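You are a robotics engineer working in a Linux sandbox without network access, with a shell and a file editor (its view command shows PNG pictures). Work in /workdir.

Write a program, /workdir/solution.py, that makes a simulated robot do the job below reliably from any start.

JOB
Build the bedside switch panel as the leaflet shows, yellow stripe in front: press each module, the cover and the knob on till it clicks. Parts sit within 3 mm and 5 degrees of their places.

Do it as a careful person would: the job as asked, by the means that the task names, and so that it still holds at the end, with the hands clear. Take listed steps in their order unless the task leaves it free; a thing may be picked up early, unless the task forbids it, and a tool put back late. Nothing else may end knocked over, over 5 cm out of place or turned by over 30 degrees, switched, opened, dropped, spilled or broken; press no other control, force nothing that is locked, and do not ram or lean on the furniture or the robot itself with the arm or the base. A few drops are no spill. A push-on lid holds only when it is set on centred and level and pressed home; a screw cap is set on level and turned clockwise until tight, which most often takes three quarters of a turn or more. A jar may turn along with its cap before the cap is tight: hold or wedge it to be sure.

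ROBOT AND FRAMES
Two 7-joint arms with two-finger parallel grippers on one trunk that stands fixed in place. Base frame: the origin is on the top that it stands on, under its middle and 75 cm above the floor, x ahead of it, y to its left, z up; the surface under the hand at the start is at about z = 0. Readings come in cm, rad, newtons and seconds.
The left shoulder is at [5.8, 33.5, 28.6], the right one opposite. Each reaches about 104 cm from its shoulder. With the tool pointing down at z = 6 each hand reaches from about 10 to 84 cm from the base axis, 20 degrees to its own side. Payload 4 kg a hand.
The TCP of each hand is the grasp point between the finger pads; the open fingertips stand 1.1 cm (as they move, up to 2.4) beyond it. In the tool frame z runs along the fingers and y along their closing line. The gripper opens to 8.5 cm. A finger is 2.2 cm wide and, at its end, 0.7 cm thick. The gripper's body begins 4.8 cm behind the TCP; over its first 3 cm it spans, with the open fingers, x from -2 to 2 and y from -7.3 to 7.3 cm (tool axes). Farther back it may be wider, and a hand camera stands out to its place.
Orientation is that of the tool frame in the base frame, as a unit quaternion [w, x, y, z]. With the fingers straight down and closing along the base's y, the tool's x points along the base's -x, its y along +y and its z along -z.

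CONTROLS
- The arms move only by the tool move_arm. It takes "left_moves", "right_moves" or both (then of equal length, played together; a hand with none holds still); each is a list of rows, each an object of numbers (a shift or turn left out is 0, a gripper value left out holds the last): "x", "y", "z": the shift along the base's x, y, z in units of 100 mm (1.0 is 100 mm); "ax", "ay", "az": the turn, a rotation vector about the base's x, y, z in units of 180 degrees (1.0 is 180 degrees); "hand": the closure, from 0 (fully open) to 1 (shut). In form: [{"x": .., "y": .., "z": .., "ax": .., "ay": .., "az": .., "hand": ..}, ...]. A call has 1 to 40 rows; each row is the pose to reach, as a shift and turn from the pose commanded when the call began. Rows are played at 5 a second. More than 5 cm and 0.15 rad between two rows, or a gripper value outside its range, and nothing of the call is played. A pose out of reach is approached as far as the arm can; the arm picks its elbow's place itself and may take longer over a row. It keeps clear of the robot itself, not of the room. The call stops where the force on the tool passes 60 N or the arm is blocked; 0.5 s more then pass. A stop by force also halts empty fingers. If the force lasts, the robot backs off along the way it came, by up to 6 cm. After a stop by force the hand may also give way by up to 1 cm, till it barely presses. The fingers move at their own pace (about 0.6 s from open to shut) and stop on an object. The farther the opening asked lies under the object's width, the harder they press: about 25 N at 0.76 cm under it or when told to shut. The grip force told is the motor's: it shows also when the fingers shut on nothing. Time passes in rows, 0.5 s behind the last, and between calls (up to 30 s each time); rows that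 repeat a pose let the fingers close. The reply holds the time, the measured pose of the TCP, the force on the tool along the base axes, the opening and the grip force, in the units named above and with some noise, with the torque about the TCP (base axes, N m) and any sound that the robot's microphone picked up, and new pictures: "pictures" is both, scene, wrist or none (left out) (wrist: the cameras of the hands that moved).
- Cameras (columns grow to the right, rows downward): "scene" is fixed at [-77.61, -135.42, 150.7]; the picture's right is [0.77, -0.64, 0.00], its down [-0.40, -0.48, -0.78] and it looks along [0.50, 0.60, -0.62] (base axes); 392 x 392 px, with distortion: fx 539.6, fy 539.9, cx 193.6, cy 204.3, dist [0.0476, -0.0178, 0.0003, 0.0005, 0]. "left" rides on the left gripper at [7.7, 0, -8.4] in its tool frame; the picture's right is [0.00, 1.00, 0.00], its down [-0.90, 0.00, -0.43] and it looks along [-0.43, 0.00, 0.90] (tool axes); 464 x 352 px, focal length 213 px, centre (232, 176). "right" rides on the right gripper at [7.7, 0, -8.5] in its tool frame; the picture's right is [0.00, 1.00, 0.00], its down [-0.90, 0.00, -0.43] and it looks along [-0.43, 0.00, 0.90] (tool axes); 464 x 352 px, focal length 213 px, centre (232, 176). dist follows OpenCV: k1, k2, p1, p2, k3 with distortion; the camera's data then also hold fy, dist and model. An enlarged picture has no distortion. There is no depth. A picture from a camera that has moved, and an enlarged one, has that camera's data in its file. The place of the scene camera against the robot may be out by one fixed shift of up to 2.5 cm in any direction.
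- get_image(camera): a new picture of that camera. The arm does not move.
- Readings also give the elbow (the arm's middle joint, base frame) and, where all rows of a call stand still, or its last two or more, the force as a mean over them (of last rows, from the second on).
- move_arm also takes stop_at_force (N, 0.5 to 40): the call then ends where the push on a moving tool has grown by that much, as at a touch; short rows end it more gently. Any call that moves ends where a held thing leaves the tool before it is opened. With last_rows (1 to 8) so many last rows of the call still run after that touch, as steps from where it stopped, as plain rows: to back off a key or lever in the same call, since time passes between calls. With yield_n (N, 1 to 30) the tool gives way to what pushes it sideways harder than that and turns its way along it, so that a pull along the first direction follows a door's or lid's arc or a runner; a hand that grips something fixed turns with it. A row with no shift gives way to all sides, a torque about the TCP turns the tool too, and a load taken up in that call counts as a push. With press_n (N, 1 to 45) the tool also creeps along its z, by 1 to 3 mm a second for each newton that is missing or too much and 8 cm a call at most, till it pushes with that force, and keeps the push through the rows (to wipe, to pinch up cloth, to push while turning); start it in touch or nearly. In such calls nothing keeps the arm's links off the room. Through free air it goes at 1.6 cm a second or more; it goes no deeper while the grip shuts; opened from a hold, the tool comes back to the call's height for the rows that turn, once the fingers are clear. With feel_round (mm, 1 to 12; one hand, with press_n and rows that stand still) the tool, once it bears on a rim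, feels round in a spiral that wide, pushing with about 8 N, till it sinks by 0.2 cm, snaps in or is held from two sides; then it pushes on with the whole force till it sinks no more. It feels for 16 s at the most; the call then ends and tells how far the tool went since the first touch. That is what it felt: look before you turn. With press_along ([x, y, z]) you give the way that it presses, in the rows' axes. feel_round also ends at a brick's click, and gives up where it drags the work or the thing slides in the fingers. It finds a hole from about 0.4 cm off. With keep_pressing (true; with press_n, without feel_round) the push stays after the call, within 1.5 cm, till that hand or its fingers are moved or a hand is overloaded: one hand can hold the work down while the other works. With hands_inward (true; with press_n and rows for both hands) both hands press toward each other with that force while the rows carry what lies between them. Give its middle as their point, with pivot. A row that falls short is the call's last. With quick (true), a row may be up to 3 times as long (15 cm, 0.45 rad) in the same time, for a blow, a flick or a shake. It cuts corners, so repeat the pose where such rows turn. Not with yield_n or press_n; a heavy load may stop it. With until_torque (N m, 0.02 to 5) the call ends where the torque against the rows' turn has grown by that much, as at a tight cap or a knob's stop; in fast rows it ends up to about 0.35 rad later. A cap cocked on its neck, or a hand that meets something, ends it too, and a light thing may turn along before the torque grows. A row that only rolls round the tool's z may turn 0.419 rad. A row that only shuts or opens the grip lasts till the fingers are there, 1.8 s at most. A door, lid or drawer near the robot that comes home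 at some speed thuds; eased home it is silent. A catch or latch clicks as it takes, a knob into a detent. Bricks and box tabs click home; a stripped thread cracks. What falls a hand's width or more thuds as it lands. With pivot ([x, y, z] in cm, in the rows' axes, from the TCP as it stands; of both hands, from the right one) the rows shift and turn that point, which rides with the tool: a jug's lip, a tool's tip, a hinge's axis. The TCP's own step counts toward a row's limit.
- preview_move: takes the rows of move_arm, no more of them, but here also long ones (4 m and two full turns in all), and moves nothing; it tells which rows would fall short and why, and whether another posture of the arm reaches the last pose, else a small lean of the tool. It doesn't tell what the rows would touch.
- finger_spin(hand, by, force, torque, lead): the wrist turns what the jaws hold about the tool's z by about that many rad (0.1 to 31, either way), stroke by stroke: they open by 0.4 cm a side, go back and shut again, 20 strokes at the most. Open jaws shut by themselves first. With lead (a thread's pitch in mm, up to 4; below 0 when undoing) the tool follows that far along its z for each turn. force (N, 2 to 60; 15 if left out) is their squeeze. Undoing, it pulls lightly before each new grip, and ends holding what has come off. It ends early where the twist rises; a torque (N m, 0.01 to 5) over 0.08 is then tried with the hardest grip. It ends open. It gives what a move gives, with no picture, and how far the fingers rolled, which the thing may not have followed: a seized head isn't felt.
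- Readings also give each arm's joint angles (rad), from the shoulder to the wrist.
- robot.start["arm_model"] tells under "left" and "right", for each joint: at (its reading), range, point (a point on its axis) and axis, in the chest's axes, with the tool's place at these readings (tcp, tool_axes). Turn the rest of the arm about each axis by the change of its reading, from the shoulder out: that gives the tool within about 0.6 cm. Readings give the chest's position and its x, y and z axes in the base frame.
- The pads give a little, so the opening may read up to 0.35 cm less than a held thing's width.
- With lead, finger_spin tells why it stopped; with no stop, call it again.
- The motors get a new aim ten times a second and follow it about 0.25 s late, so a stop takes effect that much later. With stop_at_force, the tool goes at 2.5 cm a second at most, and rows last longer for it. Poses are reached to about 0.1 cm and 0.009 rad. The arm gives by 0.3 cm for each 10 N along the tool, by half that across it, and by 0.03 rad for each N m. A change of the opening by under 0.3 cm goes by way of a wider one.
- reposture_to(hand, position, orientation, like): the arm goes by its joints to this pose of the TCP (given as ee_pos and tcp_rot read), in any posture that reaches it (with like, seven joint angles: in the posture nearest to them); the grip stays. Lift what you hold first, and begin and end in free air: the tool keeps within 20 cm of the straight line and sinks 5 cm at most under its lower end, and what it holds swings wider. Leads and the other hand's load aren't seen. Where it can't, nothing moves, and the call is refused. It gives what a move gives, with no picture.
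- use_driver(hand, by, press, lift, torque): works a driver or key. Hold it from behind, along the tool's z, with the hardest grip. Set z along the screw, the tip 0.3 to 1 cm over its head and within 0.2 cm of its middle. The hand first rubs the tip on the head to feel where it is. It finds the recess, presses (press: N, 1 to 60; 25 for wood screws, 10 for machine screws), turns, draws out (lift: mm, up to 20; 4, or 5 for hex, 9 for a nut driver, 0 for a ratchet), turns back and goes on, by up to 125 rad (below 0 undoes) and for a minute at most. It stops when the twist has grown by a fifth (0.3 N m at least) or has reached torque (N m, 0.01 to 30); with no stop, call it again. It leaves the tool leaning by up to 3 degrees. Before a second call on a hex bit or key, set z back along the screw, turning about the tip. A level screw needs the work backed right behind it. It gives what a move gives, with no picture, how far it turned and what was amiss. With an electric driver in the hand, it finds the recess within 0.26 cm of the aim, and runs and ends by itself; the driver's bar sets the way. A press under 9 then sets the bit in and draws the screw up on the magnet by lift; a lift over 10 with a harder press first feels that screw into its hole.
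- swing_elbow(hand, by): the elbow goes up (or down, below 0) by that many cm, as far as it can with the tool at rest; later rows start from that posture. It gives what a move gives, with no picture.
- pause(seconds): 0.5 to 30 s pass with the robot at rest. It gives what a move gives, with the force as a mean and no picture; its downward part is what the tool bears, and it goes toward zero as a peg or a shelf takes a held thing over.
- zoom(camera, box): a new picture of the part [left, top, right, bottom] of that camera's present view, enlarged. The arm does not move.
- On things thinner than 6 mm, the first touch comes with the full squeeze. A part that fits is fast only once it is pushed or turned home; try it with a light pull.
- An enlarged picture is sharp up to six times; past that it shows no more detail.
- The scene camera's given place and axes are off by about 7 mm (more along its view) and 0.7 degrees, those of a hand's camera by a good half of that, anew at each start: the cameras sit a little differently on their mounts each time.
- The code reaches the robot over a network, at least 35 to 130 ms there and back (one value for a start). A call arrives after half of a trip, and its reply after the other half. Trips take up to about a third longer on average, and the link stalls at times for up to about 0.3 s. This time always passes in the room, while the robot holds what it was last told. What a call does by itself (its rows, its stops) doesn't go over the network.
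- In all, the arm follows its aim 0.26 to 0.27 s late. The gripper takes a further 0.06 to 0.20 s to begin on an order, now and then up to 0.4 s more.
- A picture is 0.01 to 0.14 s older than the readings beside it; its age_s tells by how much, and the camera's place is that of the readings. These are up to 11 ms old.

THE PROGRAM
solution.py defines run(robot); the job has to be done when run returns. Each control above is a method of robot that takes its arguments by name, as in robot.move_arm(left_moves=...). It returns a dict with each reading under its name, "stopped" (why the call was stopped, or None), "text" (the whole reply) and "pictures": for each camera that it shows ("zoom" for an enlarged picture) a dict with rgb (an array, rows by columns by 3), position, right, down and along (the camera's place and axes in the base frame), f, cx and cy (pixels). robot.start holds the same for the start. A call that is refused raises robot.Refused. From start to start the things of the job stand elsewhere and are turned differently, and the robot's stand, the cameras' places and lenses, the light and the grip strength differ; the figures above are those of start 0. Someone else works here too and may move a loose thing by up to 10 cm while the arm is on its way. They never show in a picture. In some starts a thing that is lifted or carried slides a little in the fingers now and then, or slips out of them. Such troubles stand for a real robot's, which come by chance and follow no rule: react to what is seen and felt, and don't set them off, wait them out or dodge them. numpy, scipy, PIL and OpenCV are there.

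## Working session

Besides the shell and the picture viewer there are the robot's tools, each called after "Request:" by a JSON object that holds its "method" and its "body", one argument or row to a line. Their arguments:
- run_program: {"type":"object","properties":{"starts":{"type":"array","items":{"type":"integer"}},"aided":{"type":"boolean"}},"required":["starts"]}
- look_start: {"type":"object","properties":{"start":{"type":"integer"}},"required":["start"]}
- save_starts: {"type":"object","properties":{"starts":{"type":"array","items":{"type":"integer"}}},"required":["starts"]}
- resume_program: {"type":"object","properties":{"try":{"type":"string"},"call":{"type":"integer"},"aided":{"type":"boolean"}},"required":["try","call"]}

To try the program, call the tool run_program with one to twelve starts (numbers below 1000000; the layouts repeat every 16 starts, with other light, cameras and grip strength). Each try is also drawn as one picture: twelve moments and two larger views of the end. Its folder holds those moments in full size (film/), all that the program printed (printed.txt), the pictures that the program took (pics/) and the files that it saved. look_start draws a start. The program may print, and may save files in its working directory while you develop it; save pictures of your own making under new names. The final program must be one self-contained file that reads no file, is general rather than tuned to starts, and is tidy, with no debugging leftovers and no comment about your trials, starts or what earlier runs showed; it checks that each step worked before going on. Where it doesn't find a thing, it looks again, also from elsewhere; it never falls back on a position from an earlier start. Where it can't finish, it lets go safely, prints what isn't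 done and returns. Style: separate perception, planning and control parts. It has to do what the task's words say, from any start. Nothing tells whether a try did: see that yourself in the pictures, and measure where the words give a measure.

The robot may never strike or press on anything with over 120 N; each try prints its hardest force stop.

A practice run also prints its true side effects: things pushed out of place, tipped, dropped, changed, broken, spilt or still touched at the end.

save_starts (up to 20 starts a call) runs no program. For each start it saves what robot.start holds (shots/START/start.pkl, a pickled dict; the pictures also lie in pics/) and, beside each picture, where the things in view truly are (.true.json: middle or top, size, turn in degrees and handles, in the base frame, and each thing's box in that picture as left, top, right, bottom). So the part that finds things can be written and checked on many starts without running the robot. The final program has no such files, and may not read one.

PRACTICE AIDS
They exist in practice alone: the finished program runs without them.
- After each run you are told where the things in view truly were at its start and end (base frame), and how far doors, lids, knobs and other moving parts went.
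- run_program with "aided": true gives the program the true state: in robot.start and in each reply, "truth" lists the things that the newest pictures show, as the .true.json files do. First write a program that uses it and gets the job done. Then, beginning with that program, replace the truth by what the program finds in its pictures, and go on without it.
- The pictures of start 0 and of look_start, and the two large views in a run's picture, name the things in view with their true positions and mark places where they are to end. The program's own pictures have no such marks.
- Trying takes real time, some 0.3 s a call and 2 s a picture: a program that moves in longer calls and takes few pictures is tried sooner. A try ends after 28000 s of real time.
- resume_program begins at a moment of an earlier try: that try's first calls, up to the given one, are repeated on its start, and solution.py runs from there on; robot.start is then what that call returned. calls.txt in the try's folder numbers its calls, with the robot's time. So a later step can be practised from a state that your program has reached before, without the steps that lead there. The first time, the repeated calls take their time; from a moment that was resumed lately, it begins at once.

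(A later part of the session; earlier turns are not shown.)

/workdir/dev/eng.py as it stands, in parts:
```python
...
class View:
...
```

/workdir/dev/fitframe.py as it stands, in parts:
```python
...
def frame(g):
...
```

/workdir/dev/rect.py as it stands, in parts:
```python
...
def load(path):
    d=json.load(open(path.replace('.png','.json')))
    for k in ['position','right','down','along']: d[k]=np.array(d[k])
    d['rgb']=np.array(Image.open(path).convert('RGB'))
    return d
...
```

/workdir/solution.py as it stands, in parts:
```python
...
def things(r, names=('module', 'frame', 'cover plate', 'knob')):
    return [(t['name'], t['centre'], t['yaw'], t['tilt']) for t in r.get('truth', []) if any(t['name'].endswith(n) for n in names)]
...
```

```bash
mkdir -p /workdir/src; cd /workdir/src
cat > 10_geometry.py <<'E'
"""Builds the bedside switch panel as its leaflet shows, with the yellow stripe in front.

Lengths are in cm, forces in N, and poses are 4 x 4 matrices in the robot's base frame.
The parts of this file: geometry, the kit, perception, planning, control, the job.
"""
import itertools
import math
from dataclasses import dataclass

import cv2
import numpy as np
from numpy.linalg import inv, norm
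from scipy.spatial.transform import Rotation

# ======================================================================================
# Geometry
# ======================================================================================

X, Y, Z = np.eye(3)


def pose(position=(0, 0, 0), axes=np.eye(3)):
    T = np.eye(4)
    T[:3, :3], T[:3, 3] = axes, position
    return T


def shift(x=0.0, y=0.0, z=0.0):
    return pose((x, y, z))


def twist(motion):
    """The pose of a shift (first three numbers) and a rotation vector (last three)."""
    return pose(motion[:3], cv2.Rodrigues(np.array(motion[3:], float))[0])


def turn(axis, degrees):
    return twist(np.r_[0, 0, 0, axis * math.radians(degrees)])


def apply(T, points):
    return np.asarray(points, float) @ T[:3, :3].T + T[:3, 3]


def rotation_between(A, B):
    return Rotation.from_matrix(B[:3, :3] @ A[:3, :3].T).as_rotvec()


def distance(A, B):
    return norm(A[:3, 3] - B[:3, 3])


def angle(A, B):
    return math.degrees(norm(rotation_between(A, B)))


def heading(T):
    return math.degrees(math.atan2(T[1, 0], T[0, 0]))


def tilt(T):
    return math.degrees(math.acos(np.clip(T[2, 2], -1, 1)))


def wrap(degrees):
    return (degrees + 180) % 360 - 180


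def line(A, B, step=3.0):
    """Poses from A (left out) straight to B, in steps that the arm can follow."""
    spin, way = rotation_between(A, B), B[:3, 3] - A[:3, 3]
    count = max(1, math.ceil(max(norm(way) / step, norm(spin) / 0.12)))
    return [pose(A[:3, 3] + s * way, Rotation.from_rotvec(s * spin).as_matrix() @ A[:3, :3])
            for s in np.arange(1, count + 1) / count]


def box(centre, size, rounding=0.0):
    """A solid: its centre, its half sizes and a skin of that radius round it."""
    return np.r_[centre, np.array(size) / 2, rounding]


def box_corners(solids):
    signs = np.array(list(itertools.product((-1, 1), repeat=3)))
    return (solids[:, None, :3] + signs * solids[:, None, 3:6]).reshape(-1, 3)


def box_distance(points, solids):
    """Distance of each point from the nearest solid, below zero inside it."""
    out = abs(points[:, None] - solids[:, :3]) - solids[:, 3:6]
    return (norm(np.maximum(out, 0), axis=2) + np.minimum(out.max(2), 0) - solids[:, 6]).min(1)


def behind(eye, points, solids):
    """Tells for each point whether a solid hides it from the eye."""
    ray = (points - eye)[:, None]
    ray = np.where(abs(ray) < 1e-9, 1e-9, ray)
    half = solids[:, 3:6] - 0.02
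    low, high = (solids[:, :3] - half - eye) / ray, (solids[:, :3] + half - eye) / ray
    enter, leave = np.minimum(low, high).max(2), np.maximum(low, high).min(2)
    return ((enter < leave) & (enter < 1) & (leave > 0)).any(1)


DOWN = turn(Y, 180)


E
cat > 20_kit.py <<'E'
# ======================================================================================
# The kit, the leaflet's steps and the gripper
# ======================================================================================
# A part's own axes start under its middle: x runs along the row of modules from left to
# right, y away from the yellow stripe, z up.

# The step in log(red, green, blue) from the surroundings into a marking.
PLAIN = (0.0, 0.0, 0.0)
DARK = (-1.0, -1.0, -1.0)
BRIGHT = (0.7, 0.7, 0.7)
AMBER = (-0.15, -0.55, -1.5)
WHITE_ON_RED = (0.15, 1.3, 1.4)


class Shape:
    """The edges that a camera sees of a part, and the solids that the part fills.

    Each edge point has a direction, the normals of the two faces that meet there, the way
    out of the part or marking, the colour step expected there and the marking's depth.
    """

    def __init__(self, spacing):
        self.spacing = spacing
        self.edges = np.zeros((0, 19))
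        self.solids = np.zeros((0, 7))

    points = property(lambda self: self.edges[:, 0:3])
    along = property(lambda self: self.edges[:, 3:6])
    faces = property(lambda self: (self.edges[:, 6:9], self.edges[:, 9:12]))
    out = property(lambda self: self.edges[:, 12:15])
    ink = property(lambda self: self.edges[:, 15:18])
    depth = property(lambda self: self.edges[:, 18:19])
    marked = property(lambda self: self.depth[:, 0] > 0)
    corners = property(lambda self: box_corners(self.solids))

    def solid(self, centre, size):
        self.solids = np.vstack([self.solids, box(centre, size)])

    def edge(self, points, along, face_a, face_b, out, ink, depth=0.0):
        rows = [np.r_[point, along, face_a, face_b, out, ink, depth] for point in points]
        self.edges = np.vstack([self.edges] + rows)

    def straight(self, middle, along, length, *sides):
        spots = np.linspace(-length / 2, length / 2, max(2, round(length / self.spacing) + 1))
        self.edge(middle + spots[:, None] * along, along, *sides)

    def block(self, centre, size, ink=PLAIN, corner=0.25, hole=False, levels=(-1, 1), posts=False):
        """The level edges of a block or of a hole through one, and its upright ones."""
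        centre, half = np.array(centre, float), np.array(size) / 2
        for (along, across), side, level in itertools.product(((X, Y), (Y, X)), (-1, 1), levels):
            wall = (-side if hole else side) * across
            self.straight(centre + half * (side * across + level * Z), along,
                          2 * (half @ along - corner), wall, level * Z, wall + level * Z, ink)
        for a, b in itertools.product((-X, X), (-Y, Y)) if posts else ():
            self.straight(centre + half * (a + b), Z, 2 * (half[2] - corner), a, b, a + b, ink)

    def patch(self, centre, size, ink):
        half = np.r_[size, 0] / 2
        for (along, across), side in itertools.product(((X, Y), (Y, X)), (-1, 1)):
            self.straight(centre + half * side * across, along, 2 * (half @ along - 0.12),
                          Z, -Z, side * across, ink, 0.22)

    def dot(self, centre, radius, ink):
        for out in ring(8):
            self.edge([centre + radius * out], np.cross(Z, out), Z, -Z, out, ink, min(radius, 0.22))

    def rim(self, height, radius, level):
        for out in ring(36):
            self.edge([height * Z + radius * out], np.cross(Z, out), out, level * Z, out + level * Z, PLAIN)

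    def add(self, other, T, only_marks=False):
        """Takes in another shape that stands at T, which turns by quarter turns at most."""
        edges = other.edges[other.marked] if only_marks else other.edges.copy()
        edges[:, :15] = (edges[:, :15].reshape(-1, 3) @ T[:3, :3].T).reshape(-1, 15)
        edges[:, :3] += T[:3, 3]
        solids = other.solids
        solids = np.c_[apply(T, solids[:, :3]), solids[:, 3:6] @ abs(T[:3, :3]).T, solids[:, 6]]
        self.edges, self.solids = np.vstack([self.edges, edges]), np.vstack([self.solids, solids])
        return self


def ring(count):
    angles = np.arange(count) * 2 * math.pi / count
    return np.c_[np.cos(angles), np.sin(angles), np.zeros(count)]


@dataclass(eq=False)
class Kind:
    name: str
    shape: Shape
    size: tuple             # of the piece that is seen from above and gripped; its top's height
    bite: float = 0.0       # how far the fingertips reach below that top
    twins: tuple = (0,)     # the turns that leave the part as it is


@dataclass(eq=False)
class Thing:
    kind: Kind
    pose: np.ndarray

    @property
    def corners(self):
        return apply(self.pose, self.kind.shape.corners)


GRID_TOP, BOX_TOP, BOARD_TOP = 3.5, 3.05, 0.8
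PLATE_BOTTOM, PLATE_TOP, SHAFT_TOP = 2.2, 3.3, 4.3
SLOTS = (-6.75, -3.375, -1.125, 1.125, 3.375, 6.75)
RIB_SPAN = 4.77         # over the outer faces of the two ribs next to the middle one


def make_frame():
    shape = Shape(0.45)
    grid_middle, grid_height = (GRID_TOP + BOX_TOP) / 2, GRID_TOP - BOX_TOP
    shape.block((0, 0, BOX_TOP / 2), (24.35, 9.35, BOX_TOP), BRIGHT, 0.9, levels=(1,))
    shape.block((0, 0, grid_middle), (21.2, 5.8, grid_height), DARK, 0.45)
    for slot in SLOTS:
        width = 4.22 if abs(slot) > 5 else 1.98
        shape.block((slot, 0, grid_middle), (width, 3.9, grid_height), DARK, 0.35, hole=True)
    shape.patch((0, -4.05, BOX_TOP), (12.0, 0.8), AMBER)
    for side in (-1, 1):
        shape.solid((0, side * 2.425, grid_middle), (21.2, 0.95, grid_height))
        shape.solid((side * 9.73, 0, grid_middle), (1.74, 5.8, grid_height))
        shape.solid((0, side * 3.55, 1.5), (24.35, 2.25, 3.0))
        shape.solid((side * 10.9, 0, 1.5), (2.55, 9.35, 3.0))
    return Kind("frame", shape, (21.2, 5.8, GRID_TOP))


def make_module(name, width, twins=(0,)):
    shape = Shape(0.25)
    plate = (0, 0, (PLATE_BOTTOM + PLATE_TOP) / 2), (width, 4.45, PLATE_TOP - PLATE_BOTTOM)
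    body = (0, 0, PLATE_BOTTOM / 2), (width - 0.44, 3.72, PLATE_BOTTOM)
    shape.block(*plate, posts=True)
    shape.block(*body, corner=0.4, levels=(-1,), posts=True)
    shape.solid(*plate)
    shape.solid(*body)
    return Kind(name, shape, (width, 4.45, PLATE_TOP), 0.85, twins)


def make_fan():
    kind = make_module("fan module", 4.38)
    for k in range(5):
        spot = apply(turn(Z, 190 - 50 * k), (1.8, 0, PLATE_TOP))
        kind.shape.dot(spot, 0.072 + 0.03 * k, DARK)
    kind.shape.solid((0, 0, (PLATE_TOP + SHAFT_TOP) / 2), (0.66, 0.66, SHAFT_TOP - PLATE_TOP))
    return kind


def make_switch(name, window):
    kind = make_module(name, 2.15)
    kind.shape.patch((0, -1.35, 3.42), (1.0, 0.5), window)
    kind.shape.solid((0, 0.95, 3.4), (1.8, 1.9, 0.4))
    return kind


def make_charger():
    kind = make_module("charger module", 2.15, (0, 180))
    for side in (-1, 1):
        kind.shape.patch((0, side * 0.9, PLATE_TOP), (1.3, 0.6), DARK)
    return kind


def make_socket():
    kind = make_module("three pin module", 4.38)
    for x, y, radius in ((0, 1.22, 0.39), (-0.95, -0.98, 0.29), (0.95, -0.98, 0.29)):
        kind.shape.dot(np.array([x, y, PLATE_TOP]), radius, DARK)
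    return kind


def make_cover():
    shape = Shape(0.45)
    (length, width, height), (inner_length, inner_width) = (21.6, 5.9, 1.0), (18.0, 4.55)
    shape.block((0, 0, height / 2), (length, width, height), corner=0.5)
    shape.block((0, 0, height / 2), (inner_length, inner_width, height), corner=0.4, hole=True)
    for side in (-1, 1):
        shape.solid((0, side * (width + inner_width) / 4, height / 2), (length, (width - inner_width) / 2, height))
        shape.solid((side * (length + inner_length) / 4, 0, height / 2), ((length - inner_length) / 2, width, height))
    return Kind("cover", shape, (length, width, height), 0.8, (0, 180))


def make_knob():
    shape = Shape(0.25)
    shape.rim(1.6, 1.22, 1)
    shape.rim(0.0, 1.28, -1)
    shape.solid((0, 0, 0.8), (1.7, 1.7, 1.6))
    shape.solid((0, 0, 0.8), (2.35, 0.6, 1.6))
    shape.solid((0, 0, 0.8), (0.6, 2.35, 1.6))
    return Kind("knob", shape, (2.6, 2.6, 1.6), 1.2, tuple(range(0, 360, 30)))


FRAME, COVER, KNOB = make_frame(), make_cover(), make_knob()
FAN, CHARGER, SOCKET = make_fan(), make_charger(), make_socket()
LIGHT, PRIVACY = make_switch("light module", AMBER), make_switch("privacy module", WHITE_ON_RED)


@dataclass(eq=False)
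class Step:
    kind: Kind
    home: np.ndarray        # the part's pose in the frame's axes
    entry: float            # how far above its home it meets what guides it


MODULE_HOME = GRID_TOP - PLATE_BOTTOM
LEAFLET = [Step(kind, shift(slot, 0, MODULE_HOME), PLATE_BOTTOM)
           for kind, slot in zip((FAN, LIGHT, LIGHT, PRIVACY, CHARGER, SOCKET), SLOTS)]
LEAFLET += [Step(COVER, shift(0, 0, GRID_TOP), PLATE_TOP - PLATE_BOTTOM),
            Step(KNOB, shift(SLOTS[0], 0, MODULE_HOME + PLATE_TOP), SHAFT_TOP - PLATE_TOP)]
FRONT = -90.0           # the frame's heading when its stripe faces the robot

FULL_GAP, FINGER_WIDTH, FINGER_END = 8.5, 2.2, 0.75


def fingertip(gap):
    """How far the fingertips stand beyond the TCP; they swing on links of 5.7 cm."""
    return math.sqrt(5.7 ** 2 - (gap / 2 - 0.6) ** 2) - 3.28


def finger_solids(gap):
    """What the fingers may hide from the hand's camera, in the tool's axes."""
    tip = fingertip(gap)
    return np.array([box((0, side * (gap / 2 + out), tip - back), size) for side in (-1, 1)
                     for out, back, size in ((0.7, 2.0, (2.6, 1.7, 4.3)), (1.2, 6.0, (4.0, 4.4, 4.4)))])


def hand_balls(gap):
    """The hand, its camera and the wrist as balls (x, y, z, radius) in the tool's axes."""
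    tip, half = fingertip(gap), FINGER_WIDTH / 2
    balls = [(0, 0, -8.5, 4.0), (7.7, 0, -10.0, 3.0)] + [(0, 0, z, 4.7) for z in (-14, -20, -26, -31)]
    for side in (-1, 1):
        balls += [(x, side * (gap / 2 + y), tip - z, 0.0) for x in np.linspace(-half, half, 5)
                  for y in (0, FINGER_END) for z in (0, 0.9, 1.8, 3.0)]
        balls += [(0, side * (gap / 2 + 1.2), tip - 5.0, 1.6), (0, side * (0.3 * gap + 2.7), -6.3, 2.1)]
    return np.array(balls)


E
cat > 40_planning.py <<'E'
# ======================================================================================
# Planning
# ======================================================================================

SIDES = ("left", "right")
MAST = box((2.0, 0, 5.0), (6.0, 4.0, 6.0), 2.6)
# How far the hand may stand out over the work area's border, by height: the things round
# the work area are not measured, and the tall ones stand further back than the low ones.
OVERHANG = ((0, 9.5, 10.5, 21, 22, 28, 29), (1.5, 1.5, 5, 5, 13, 13, 22))


class Arm:
    """One arm's kinematics, with the elbow held at its highest."""

    def __init__(self, start, side):
        model = start["arm_model"][side]
        joints = np.array(model["point"] + [model["tcp"]]) + start["chest position"]
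        self.side, self.sign = side, 1 if side == "left" else -1
        self.shoulder = np.r_[joints[0, :2], joints[1, 2]]
        self.upper, self.fore, self.hand = (norm(joints[k + 2] - joints[k]) for k in (1, 3, 5))
        self.limits = np.array(model["range"])[:, 1]

    def posture(self, tool):
        """Swing, lift, bend and the wrist's three angles (rad) for a pose of the tool."""
        wrist = apply(tool, -self.hand * Z) - self.shoulder
        swing, span = math.atan2(wrist[1], wrist[0]), norm(wrist)
        bend = math.acos(np.clip((span ** 2 - self.upper ** 2 - self.fore ** 2) / (2 * self.upper * self.fore), -1, 1))
        lift = math.acos(wrist[2] / span) - math.atan2(self.fore * math.sin(bend), self.upper + self.fore * math.cos(bend))
        W = Rotation.from_euler("ZY", (swing, lift + bend)).as_matrix().T @ tool[:3, :3] * (-1, -1, 1)
        return np.array([swing, lift, bend, math.atan2(W[1, 2], W[0, 2]),
                         math.acos(np.clip(W[2, 2], -1, 1)), math.atan2(W[2, 1], -W[2, 0])])

    def elbow(self, tool):
        swing, lift = self.posture(tool)[:2]
        return self.shoulder + self.upper * Rotation.from_euler("ZY", (swing, lift)).apply(Z)

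    def strain(self, tool, with_roll=True):
        """Zero where all joints are well inside their ranges, one where a joint is at its margin."""
        swing, _, bend, sway, nod, roll = self.posture(tool)
        room = [(self.limits[3] - bend - 0.035) / 0.08, (bend - 0.5) / 0.3, (2.0 - abs(swing)) / 0.3,
                (1.7 - abs(sway)) / 0.5, (self.limits[5] - nod - 0.1) / 0.2]
        if with_roll:
            room.append((self.limits[6] - abs(roll) - 0.2) / 0.3)
        return max(0.0, 1 - min(room))

    def sweep(self, A, B, roll, curved):
        """Poses from A to B that keep the last joint, now at roll, off its end stops."""
        a, b = self.posture(A), self.posture(B)
        a[5] += 2 * math.pi * round((self.sign * roll - a[5]) / (2 * math.pi))
        ends = [complex(*(T[:2, 3] - self.shoulder[:2])) for T in (A, B)]

        def at(s):
            swing, lift, bend, sway, nod, spin = a + s * (b - a)
            axes = (Rotation.from_euler("ZY", (swing, lift + bend))
                    * Rotation.from_euler("ZYZ", (sway, nod, spin + math.pi))).as_matrix()
            position = A[:3, 3] + s * (B[:3, 3] - A[:3, 3])
            if curved:
                spot = ends[0] * (ends[1] / ends[0]) ** s
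                position[:2] = self.shoulder[:2] + (spot.real, spot.imag)
            return pose(position, axes)

        rough = [at(s) for s in np.linspace(0, 1, 9)]
        count = math.ceil(8 * max(max(distance(*pair) / 3.5, angle(*pair) / 7.0, 0.1) for pair in zip(rough, rough[1:])))
        return [at(s) for s in np.arange(1, count + 1) / count]

    def parking(self):
        return pose(self.shoulder * (1, 1, 0) + (25, self.sign * 9, 46)) @ turn(Z, self.sign * 120) @ DOWN


class Room:
    """What an arm must keep clear of: the robot, the table, the things and the work area's border."""

    def __init__(self, arm, other, border, things):
        self.arm, self.border, self.things = arm, border, things
        self.robot = np.array([MAST, box(arm.shoulder * (1, 1, 0.5), (0, 0, arm.shoulder[2]), 5.0),
                               box(other.shoulder * (1, 1, 0) + 35 * Z, (0, 0, 70), 6.5),
                               box(other.parking()[:3, 3] + 20 * Z, (0, 0, 28), 9.0)])

    def clearance(self, tool, balls):
        """The least distance of the balls from the table and the things."""
        centres, radii = apply(tool, balls[:, :3]), balls[:, 3]
        least = (centres[:, 2] - radii).min()
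        for thing in self.things if least < 12 else ():
            least = min(least, (box_distance(apply(inv(thing.pose), centres), thing.kind.shape.solids) - radii).min())
        return least

    def crowding(self, tool, balls):
        """How far (cm) the balls reach into the margin round the robot, and out of the work area."""
        centres, radii = apply(tool, balls[:, :3]), balls[:, 3]
        inward = 1.0 - (box_distance(centres, self.robot) - radii).min()
        outward = (centres[:, :2] @ self.border[:, :2].T + self.border[:, 2]).max(1) + radii
        return max(0.0, inward), max(0.0, (outward - np.interp(centres[:, 2] - radii, *OVERHANG)).max())

    def cost(self, tool, balls, wanted=0.0, with_roll=True):
        """Near zero for an easy pose with the wanted clearance; infinite for one that cannot be taken."""
        strain = self.arm.strain(tool, with_roll)
        if strain > 1:
            return math.inf
        inward, outward = self.crowding(tool, balls)
        if inward > 1:
            return math.inf
        return strain + 2 * inward + 2 * outward + 10 * max(0.0, wanted - self.clearance(tool, balls))


def work_border(things):
    """The half planes (normal, offset) of the outline round the things and the robot's front."""
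    points = np.vstack([thing.corners[:, :2] for thing in things])
    points = np.vstack([points, (0, points[:, 1].min()), (0, points[:, 1].max())])
    hull = cv2.convexHull(points.astype(np.float32))[:, 0].astype(float)
    sides = np.roll(hull, -1, 0) - hull
    normals = np.c_[sides[:, 1], -sides[:, 0]] / norm(sides, axis=1)[:, None]
    return np.c_[normals, -(normals * hull).sum(1)]


def plan_route(room, start, roll, goal, balls):
    """Up, across and down from start to goal, no higher than it has to be; None if there is no way."""
    best, best_cost = None, math.inf
    for height, curved in itertools.product((0, 12, 15, 20, 26, 32, 40), (False, True)):
        A, B = (shift(z=max(0.0, height - T[2, 3])) @ T for T in (start, goal))
        cost = 0.03 * height + 0.1 * curved
        if cost < best_cost:
            across = room.arm.sweep(A, B, roll, curved)
            cost += max(min(room.cost(T, balls, 1.0, with_roll=False), 1e3) for T in across)
        if cost < best_cost:
            best, best_cost = line(start, A) + [A] + across + [B] + line(B, goal), cost
    return best if best_cost < 30 else None


def plan_view(room, point, height, headings):
    """A pose with the TCP at that height from which the camera looks down on the point past the fingers."""
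    options = []
    for rank, yaw in enumerate(headings):
        for lean in (0, 15, -15):
            tool = pose(np.r_[point[:2], height]) @ turn(Z, yaw) @ shift(6.0 - 0.2 * height) @ turn(Y, lean) @ DOWN
            options.append((room.cost(tool, hand_balls(FULL_GAP), 2.0) + 0.15 * rank + abs(lean) / 15, tool))
    return min(options, key=lambda option: option[0])


@dataclass(eq=False)
class Grasp:
    hold: np.ndarray        # the tool's pose in the part's axes
    width: float
    cost: float

    @property
    def opening(self):
        return min(FULL_GAP, self.width + 1.0)


def grasps_of(kind):
    """The ways to grip an upright part from above, leaning about the fingers' closing line if need be."""
    length, width, top = kind.size
    yaws = kind.twins if kind is KNOB else (0, 180) if kind is COVER else (0, 90, 180, 270)
    # A narrow module is held a little to its right, as the one on its left is in place by then.
    asides = (0.3, 0.0) if length < FINGER_WIDTH else (0.0,)
    for yaw, lean, aside in itertools.product(yaws, (0, 12, -12, 22, -22, 32, -32), asides):
        across = kind is not KNOB and yaw % 180 != 0
        if across and aside:
            continue
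        span = length if across else width
        bite = min(kind.bite, top - 0.2 - FINGER_WIDTH / 2 * math.sin(math.radians(abs(lean))))
        hold = (shift(aside, 0, top - bite / 2) @ turn(Z, yaw) @ turn(Y, lean) @ DOWN
                @ shift(z=bite / 2 - fingertip(span)))
        yield Grasp(hold, span, abs(lean) / 14 + 1.5 * across + 0.5 * (not across and aside != asides[0]))


def load_balls(kind, hold):
    """A held part as balls in the tool's axes."""
    corners = apply(inv(hold), kind.shape.corners)
    return np.c_[corners, np.zeros(len(corners))]


def plan_grasp(room, thing, goals, now):
    """The cheapest grasp of a thing that also lets it be set down at one of the goals: (cost, grasp, goal)."""
    best = (math.inf, None, None)
    for grasp in sorted(grasps_of(thing.kind), key=lambda grasp: grasp.cost):
        if grasp.cost >= best[0]:
            break
        tool, balls = thing.pose @ grasp.hold, hand_balls(grasp.opening)
        clearance = room.clearance(tool, balls)
        cost = grasp.cost + room.cost(tool, balls) + 6 * max(0.0, 0.5 - clearance) + angle(now, tool) / 400
        if clearance < 0.08 or cost >= best[0]:
            continue
        for goal in goals:
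            total = cost + room.cost(goal @ grasp.hold, balls) + angle(thing.pose, goal) / 200
            if total < best[0]:
                best = (total, grasp, goal)
    return best


E
cat > 50_control.py <<'E'
# ======================================================================================
# Control
# ======================================================================================

class Hand:
    """Moves one arm and its fingers, keeps its readings and takes pictures with its camera."""

    def __init__(self, robot, side):
        self.robot, self.side = robot, side
        self.clicks = 0
        self.read(robot.start)
        self.lens = robot.start["pictures"][side]
        self.mount = inv(self.tool) @ camera_pose(self.lens)
        self.correction = np.eye(4)

    def read(self, reply):
        w, x, y, z = reply[f"{self.side}_tcp_rot"]
        self.tool = pose(reply[f"{self.side}_ee_pos"], Rotation.from_quat((x, y, z, w)).as_matrix())
        self.gap = reply[f"{self.side}_finger_gap"]
        self.force = np.array(reply[f"{self.side}_wrist_force"])
        self.roll = reply[f"{self.side}_joint angles"][6]
        self.elbow = np.array(reply[f"{self.side}_elbow"])
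        self.clicks += any(sound in str(reply.get("heard")) for sound in ("snap", "click"))
        return not reply["stopped"]

    def play(self, rows, **options):
        return self.read(self.robot.move_arm(**{f"{self.side}_moves": rows}, **options))

    def follow(self, path, gap=None, **options):
        """Goes through the poses and comes to rest; False if something stopped it."""
        origin, path = self.tool, path + path[-1:] * 2
        for first in range(0, len(path), 24):
            rows = []
            for T in path[first:first + 24]:
                motion = np.r_[(T[:3, 3] - origin[:3, 3]) / 10, rotation_between(origin, T) / math.pi]
                rows.append(dict(zip(("x", "y", "z", "ax", "ay", "az"), motion.tolist())))
                if gap is not None:
                    rows[-1]["hand"] = 1 - gap / FULL_GAP
            if not self.play(rows, **options):
                return False
            origin = T
        return True

    def go(self, goal, step=3.0, **options):
        return self.follow(line(self.tool, goal, step), **options)

    def rise(self, by, step=1.5, **options):
        return self.go(shift(z=by) @ self.tool, step, **options)

    def settle(self, goal):
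        """Goes to a near pose in free air and takes out what is left of the error."""
        for _ in range(3):
            self.go(goal, 1.0)
            if distance(self.tool, goal) < 0.06 and angle(self.tool, goal) < 0.3:
                break

    def set_gap(self, gap):
        self.play([{"hand": 1 - gap / FULL_GAP}])

    def lift_elbow(self):
        self.read(self.robot.swing_elbow(hand=self.side, by=40))

    def look(self, points=None, margin=1.0):
        """A picture enlarged round the points, or the whole picture."""
        height, width = self.lens["rgb"].shape[:2]
        size, corner = np.array([width, height], float), np.zeros(2)
        if points is not None:
            seen = apply(inv(self.tool @ self.mount @ self.correction), points)
            depth = np.maximum(seen[:, 2:], 3.0)
            pixels = np.clip((self.lens["cx"], self.lens["cy"]) + self.lens["f"] * seen[:, :2] / depth, 0, size)
            span = np.ptp(pixels, axis=0) + 2 * margin * self.lens["f"] / depth.mean()
            window = size * np.clip((span / size).max(), 1 / 6, 1)
            corner = np.clip((pixels.min(0) + pixels.max(0) - window) / 2, 0, size - window)
            size = window
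        reply = self.robot.zoom(camera=self.side, box=np.r_[corner, corner + size].tolist())
        return View(reply["pictures"]["zoom"], self.tool, self.gap, self.correction)


E
cat > ../dev/build.py <<'E'
import glob, sys
src = ''.join(open(f).read() for f in sorted(glob.glob('/workdir/src/*.py')))
src = src.rstrip('\n') + '\n'
open('/workdir/dev/sol.py', 'w').write(src)
for tail in sys.argv[1:]:
    if tail != 'clean': src += '\n\n' + open(tail).read()
if len(sys.argv) > 1: open('/workdir/solution.py', 'w').write(src)
E
cd /workdir; python3 - <<'E'
import pickle
st=pickle.load(open('shots/0/start.pkl','rb'))
print({k:v for k,v in st['pictures']['left'].items() if k!='rgb'})
out=pickle.load(open('runs/005_start0/out.pkl','rb'))
print({k:v for k,v in out[1][3].items() if k!='rgb'}, out[1][4:])
E
grep -n "elbow\|joint" runs/007_start0/printed.txt | head; cat runs/007_start0/calls.txt | head -8; tail -32 runs/007_start0/printed.txt | cut -c1-330
```

```text
{'position': array([41.82, 22.67, 38.6 ]), 'right': array([-1.1e-03,  1.0e+00,  7.0e-04]), 'down': array([9.027e-01, 6.000e-04, 4.301e-01]), 'along': array([ 0.4301,  0.0011, -0.9027]), 'f': 213.0, 'cx': 232.0, 'cy': 176.0, 'age_s': 0.043}
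{'position': array([24.65, -0.16, 25.69]), 'right': array([-8.e-04,  1.e+00,  3.e-04]), 'down': array([9.999e-01, 8.000e-04, 1.290e-02]), 'along': array([ 1.290e-02,  3.000e-04, -9.999e-01]), 'f': 404.5, 'cx': 232.9, 'cy': 182.1, 'age_s': 0.039} ([28.0, -0.22, 14.7], [-0.214, 0.0, 0.977, 0.0])
8:left_joint angles: [0.454, 0.223, -0.058, 2.251, 0.017, 0.667, 1.047]
9:left_elbow: [14.74, 29.56, 69.77]
16:right_joint angles: [-0.065, -0.15, -0.155, 1.955, -0.024, 1.335, 3.06]
17:right_elbow: [-0.37, -33.08, 70.13]
21:{'stopped': None, 'text': 'left hand would fall short: row 4, 5, 6, 7 (row 4: joint 4 at its end (1 is at the shoulder); short by 2.8 cm and 0.0 rad; no clear posture reaches the last pose from here; it does with the tool turned by [0.0, 0.524, 0.0] rad about the base axes)', 'left hand would fall short': 'row 4, 5, 6, 7 (row 4: joint 4 at its end (1 is at the shoulder); short by 2.8 cm and 0.0 rad; no clear posture reaches the last pose from here; it does with the tool turned by [0.0, 0.524, 0.0] rad about the base axes)', 'pictures': {}}
23:ee_pos=[31.08, 19.04, 12.02] tcp_rot=[0.001, 0.708, -0.706, 0.0] wrist_force=[-0.6, 0.4, -0.3] wrist_torque=[-0.02, -0.01, 0.0] finger_gap=5.82 grip_force=0.0 joint angles=[0.454, 0.274, -0.056, 2.281, 0.024, 0.588, 1.042] elbow=[16.39, 28.56, 69.24] t=11.1
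82:left_joint angles: [0.953, 0.391, -0.072, 2.098, 0.042, 0.654, 0.539]
83:left_elbow: [15.7, 20.33, 67.52]
91:right_joint angles: [-0.065, -0.15, -0.155, 1.955, -0.024, 1.335, 3.06]
92:right_elbow: [-0.37, -33.08, 70.13]
1 2.4 s move_arm
2 4.6 s move_arm
3 9.6 s reposture_to
4 9.7 s preview_move
5 9.7 s preview_move
6 9.7 s preview_move
7 11.1 s move_arm
8 12.9 s move_arm
press 4.61 ee_pos=[24.67, 3.14, 5.7] tcp_rot=[-0.001, -0.699, 0.715, -0.004] wrist_force=[-3.9, 1.6, 26.7] wrist_torque=[0.1, 0.13, 0.0] finger_gap=4.49 grip_force=24.9 56.9 [] []
ease ee_pos=[24.67, 3.14, 5.7] tcp_rot=[-0.001, -0.699, 0.715, -0.003] wrist_force=[1.3, -1.5, 0.3] wrist_torque=[-0.07, 0.08, -0.04] finger_gap=4.49 grip_force=24.5 58.1 [] []
[('switch frame', [24.6, -0.3, 1.8], -91.0, 0), ('fan module', [22.0, 22.0, 3.0], -90.0, 0), ('light module', [24.7, 3.1, 3.1], -91.0, 0), ('light module', [22.0, 32.0, 2.6], -90.0, 0), ('privacy module', [29.3, 31.0, 2.6], -52.0, 0), ('charger module', [29.5, 24.6, 2.5], 158.0, 0), ('three pin module', [22.0, -22.0, 2.5], -90.0
pull ee_pos=[24.67, 3.14, 5.71] tcp_rot=[-0.001, -0.699, 0.715, -0.003] wrist_force=[2.6, -2.1, -1.3] wrist_torque=[-0.12, 0.06, 0.01] finger_gap=4.49 grip_force=25.1 59.2 [] []
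pull ee_pos=[24.67, 3.15, 5.71] tcp_rot=[-0.001, -0.699, 0.715, -0.004] wrist_force=[0.6, -3.9, -6.0] wrist_torque=[-0.11, 0.01, -0.03] finger_gap=4.49 grip_force=25.0 60.4 [] []
pull ee_pos=[24.65, 3.15, 5.72] tcp_rot=[-0.001, -0.7, 0.714, 0.0] wrist_force=[1.4, -3.1, -6.6] wrist_torque=[-0.11, -0.06, 0.03] finger_gap=4.49 grip_force=24.5 61.6 [] []
pull ee_pos=[24.62, 3.17, 5.73] tcp_rot=[-0.001, -0.7, 0.714, 0.0] wrist_force=[0.2, -3.2, -8.6] wrist_torque=[-0.1, -0.05, -0.01] finger_gap=4.49 grip_force=24.5 62.8 [] []
back ee_pos=[24.62, 3.17, 5.73] tcp_rot=[-0.001, -0.7, 0.714, 0.0] wrist_force=[0.2, -0.5, 0.1] wrist_torque=[-0.04, -0.01, 0.02] finger_gap=4.49 grip_force=24.8 63.9 [] []
[('switch frame', [24.5, -0.2, 1.8], -91.0, 0), ('fan module', [22.0, 22.0, 3.0], -90.0, 0), ('light module', [24.6, 3.2, 3.1], -91.0, 0), ('light module', [22.0, 32.0, 2.6], -90.0, 0), ('privacy module', [29.3, 31.0, 2.6], -52.0, 0), ('charger module', [29.5, 24.6, 2.5], 158.0, 0), ('three pin module', [22.0, -22.0, 2.5], -90.0
open ee_pos=[24.6, 3.18, 5.73] tcp_rot=[-0.001, -0.7, 0.714, 0.0] wrist_force=[-0.5, -0.1, -0.9] wrist_torque=[-0.01, 0.0, 0.04] finger_gap=5.81 grip_force=0.1 64.9 [] []
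up ee_pos=[24.57, 3.25, 11.64] tcp_rot=[-0.001, -0.7, 0.714, 0.0] wrist_force=[-0.1, -0.1, -0.7] wrist_torque=[-0.04, -0.02, -0.01] finger_gap=5.81 grip_force=0.1 66.5 [] []
[('switch frame', [24.5, -0.2, 1.8], -91.0, 0), ('fan module', [22.0, 22.0, 3.0], -90.0, 0), ('light module', [24.6, 3.2, 3.1], -91.0, 0), ('light module', [22.0, 32.0, 2.6], -90.0, 0), ('privacy module', [29.3, 31.0, 2.6], -52.0, 0), ('charger module', [29.5, 24.6, 2.5], 158.0, 0), ('three pin module', [22.0, -22.0, 2.5], -90.0
time_s: 67.3
left_ee_pos: [24.57, 3.26, 11.62]
left_tcp_rot: [-0.001, -0.7, 0.714, 0.0]
left_wrist_force: [0.0, 0.3, 0.2]
left_wrist_torque: [-0.01, 0.02, 0.0]
left_finger_gap: 5.81
left_grip_force: 0.1
left_joint angles: [0.953, 0.391, -0.072, 2.098, 0.042, 0.654, 0.539]
left_elbow: [15.7, 20.33, 67.52]
left hand out of reach, approached as far as the arm can: row 1
right_ee_pos: [30.02, -29.93, 31.89]
right_tcp_rot: [0.0, 0.0, 1.0, 0.0]
right_wrist_force: [-0.1, -0.1, -0.2]
right_wrist_torque: [0.02, 0.02, 0.02]
right_finger_gap: 8.5
right_grip_force: 0.0
right_joint angles: [-0.065, -0.15, -0.155, 1.955, -0.024, 1.335, 3.06]
right_elbow: [-0.37, -33.08, 70.13]
chest position: [0.01, 0.0, 28.57]
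chest axes: [[1.0, 0.0, 0.0], [0.0, 1.0, 0.0], [0.0, 0.0, 1.0]]
```

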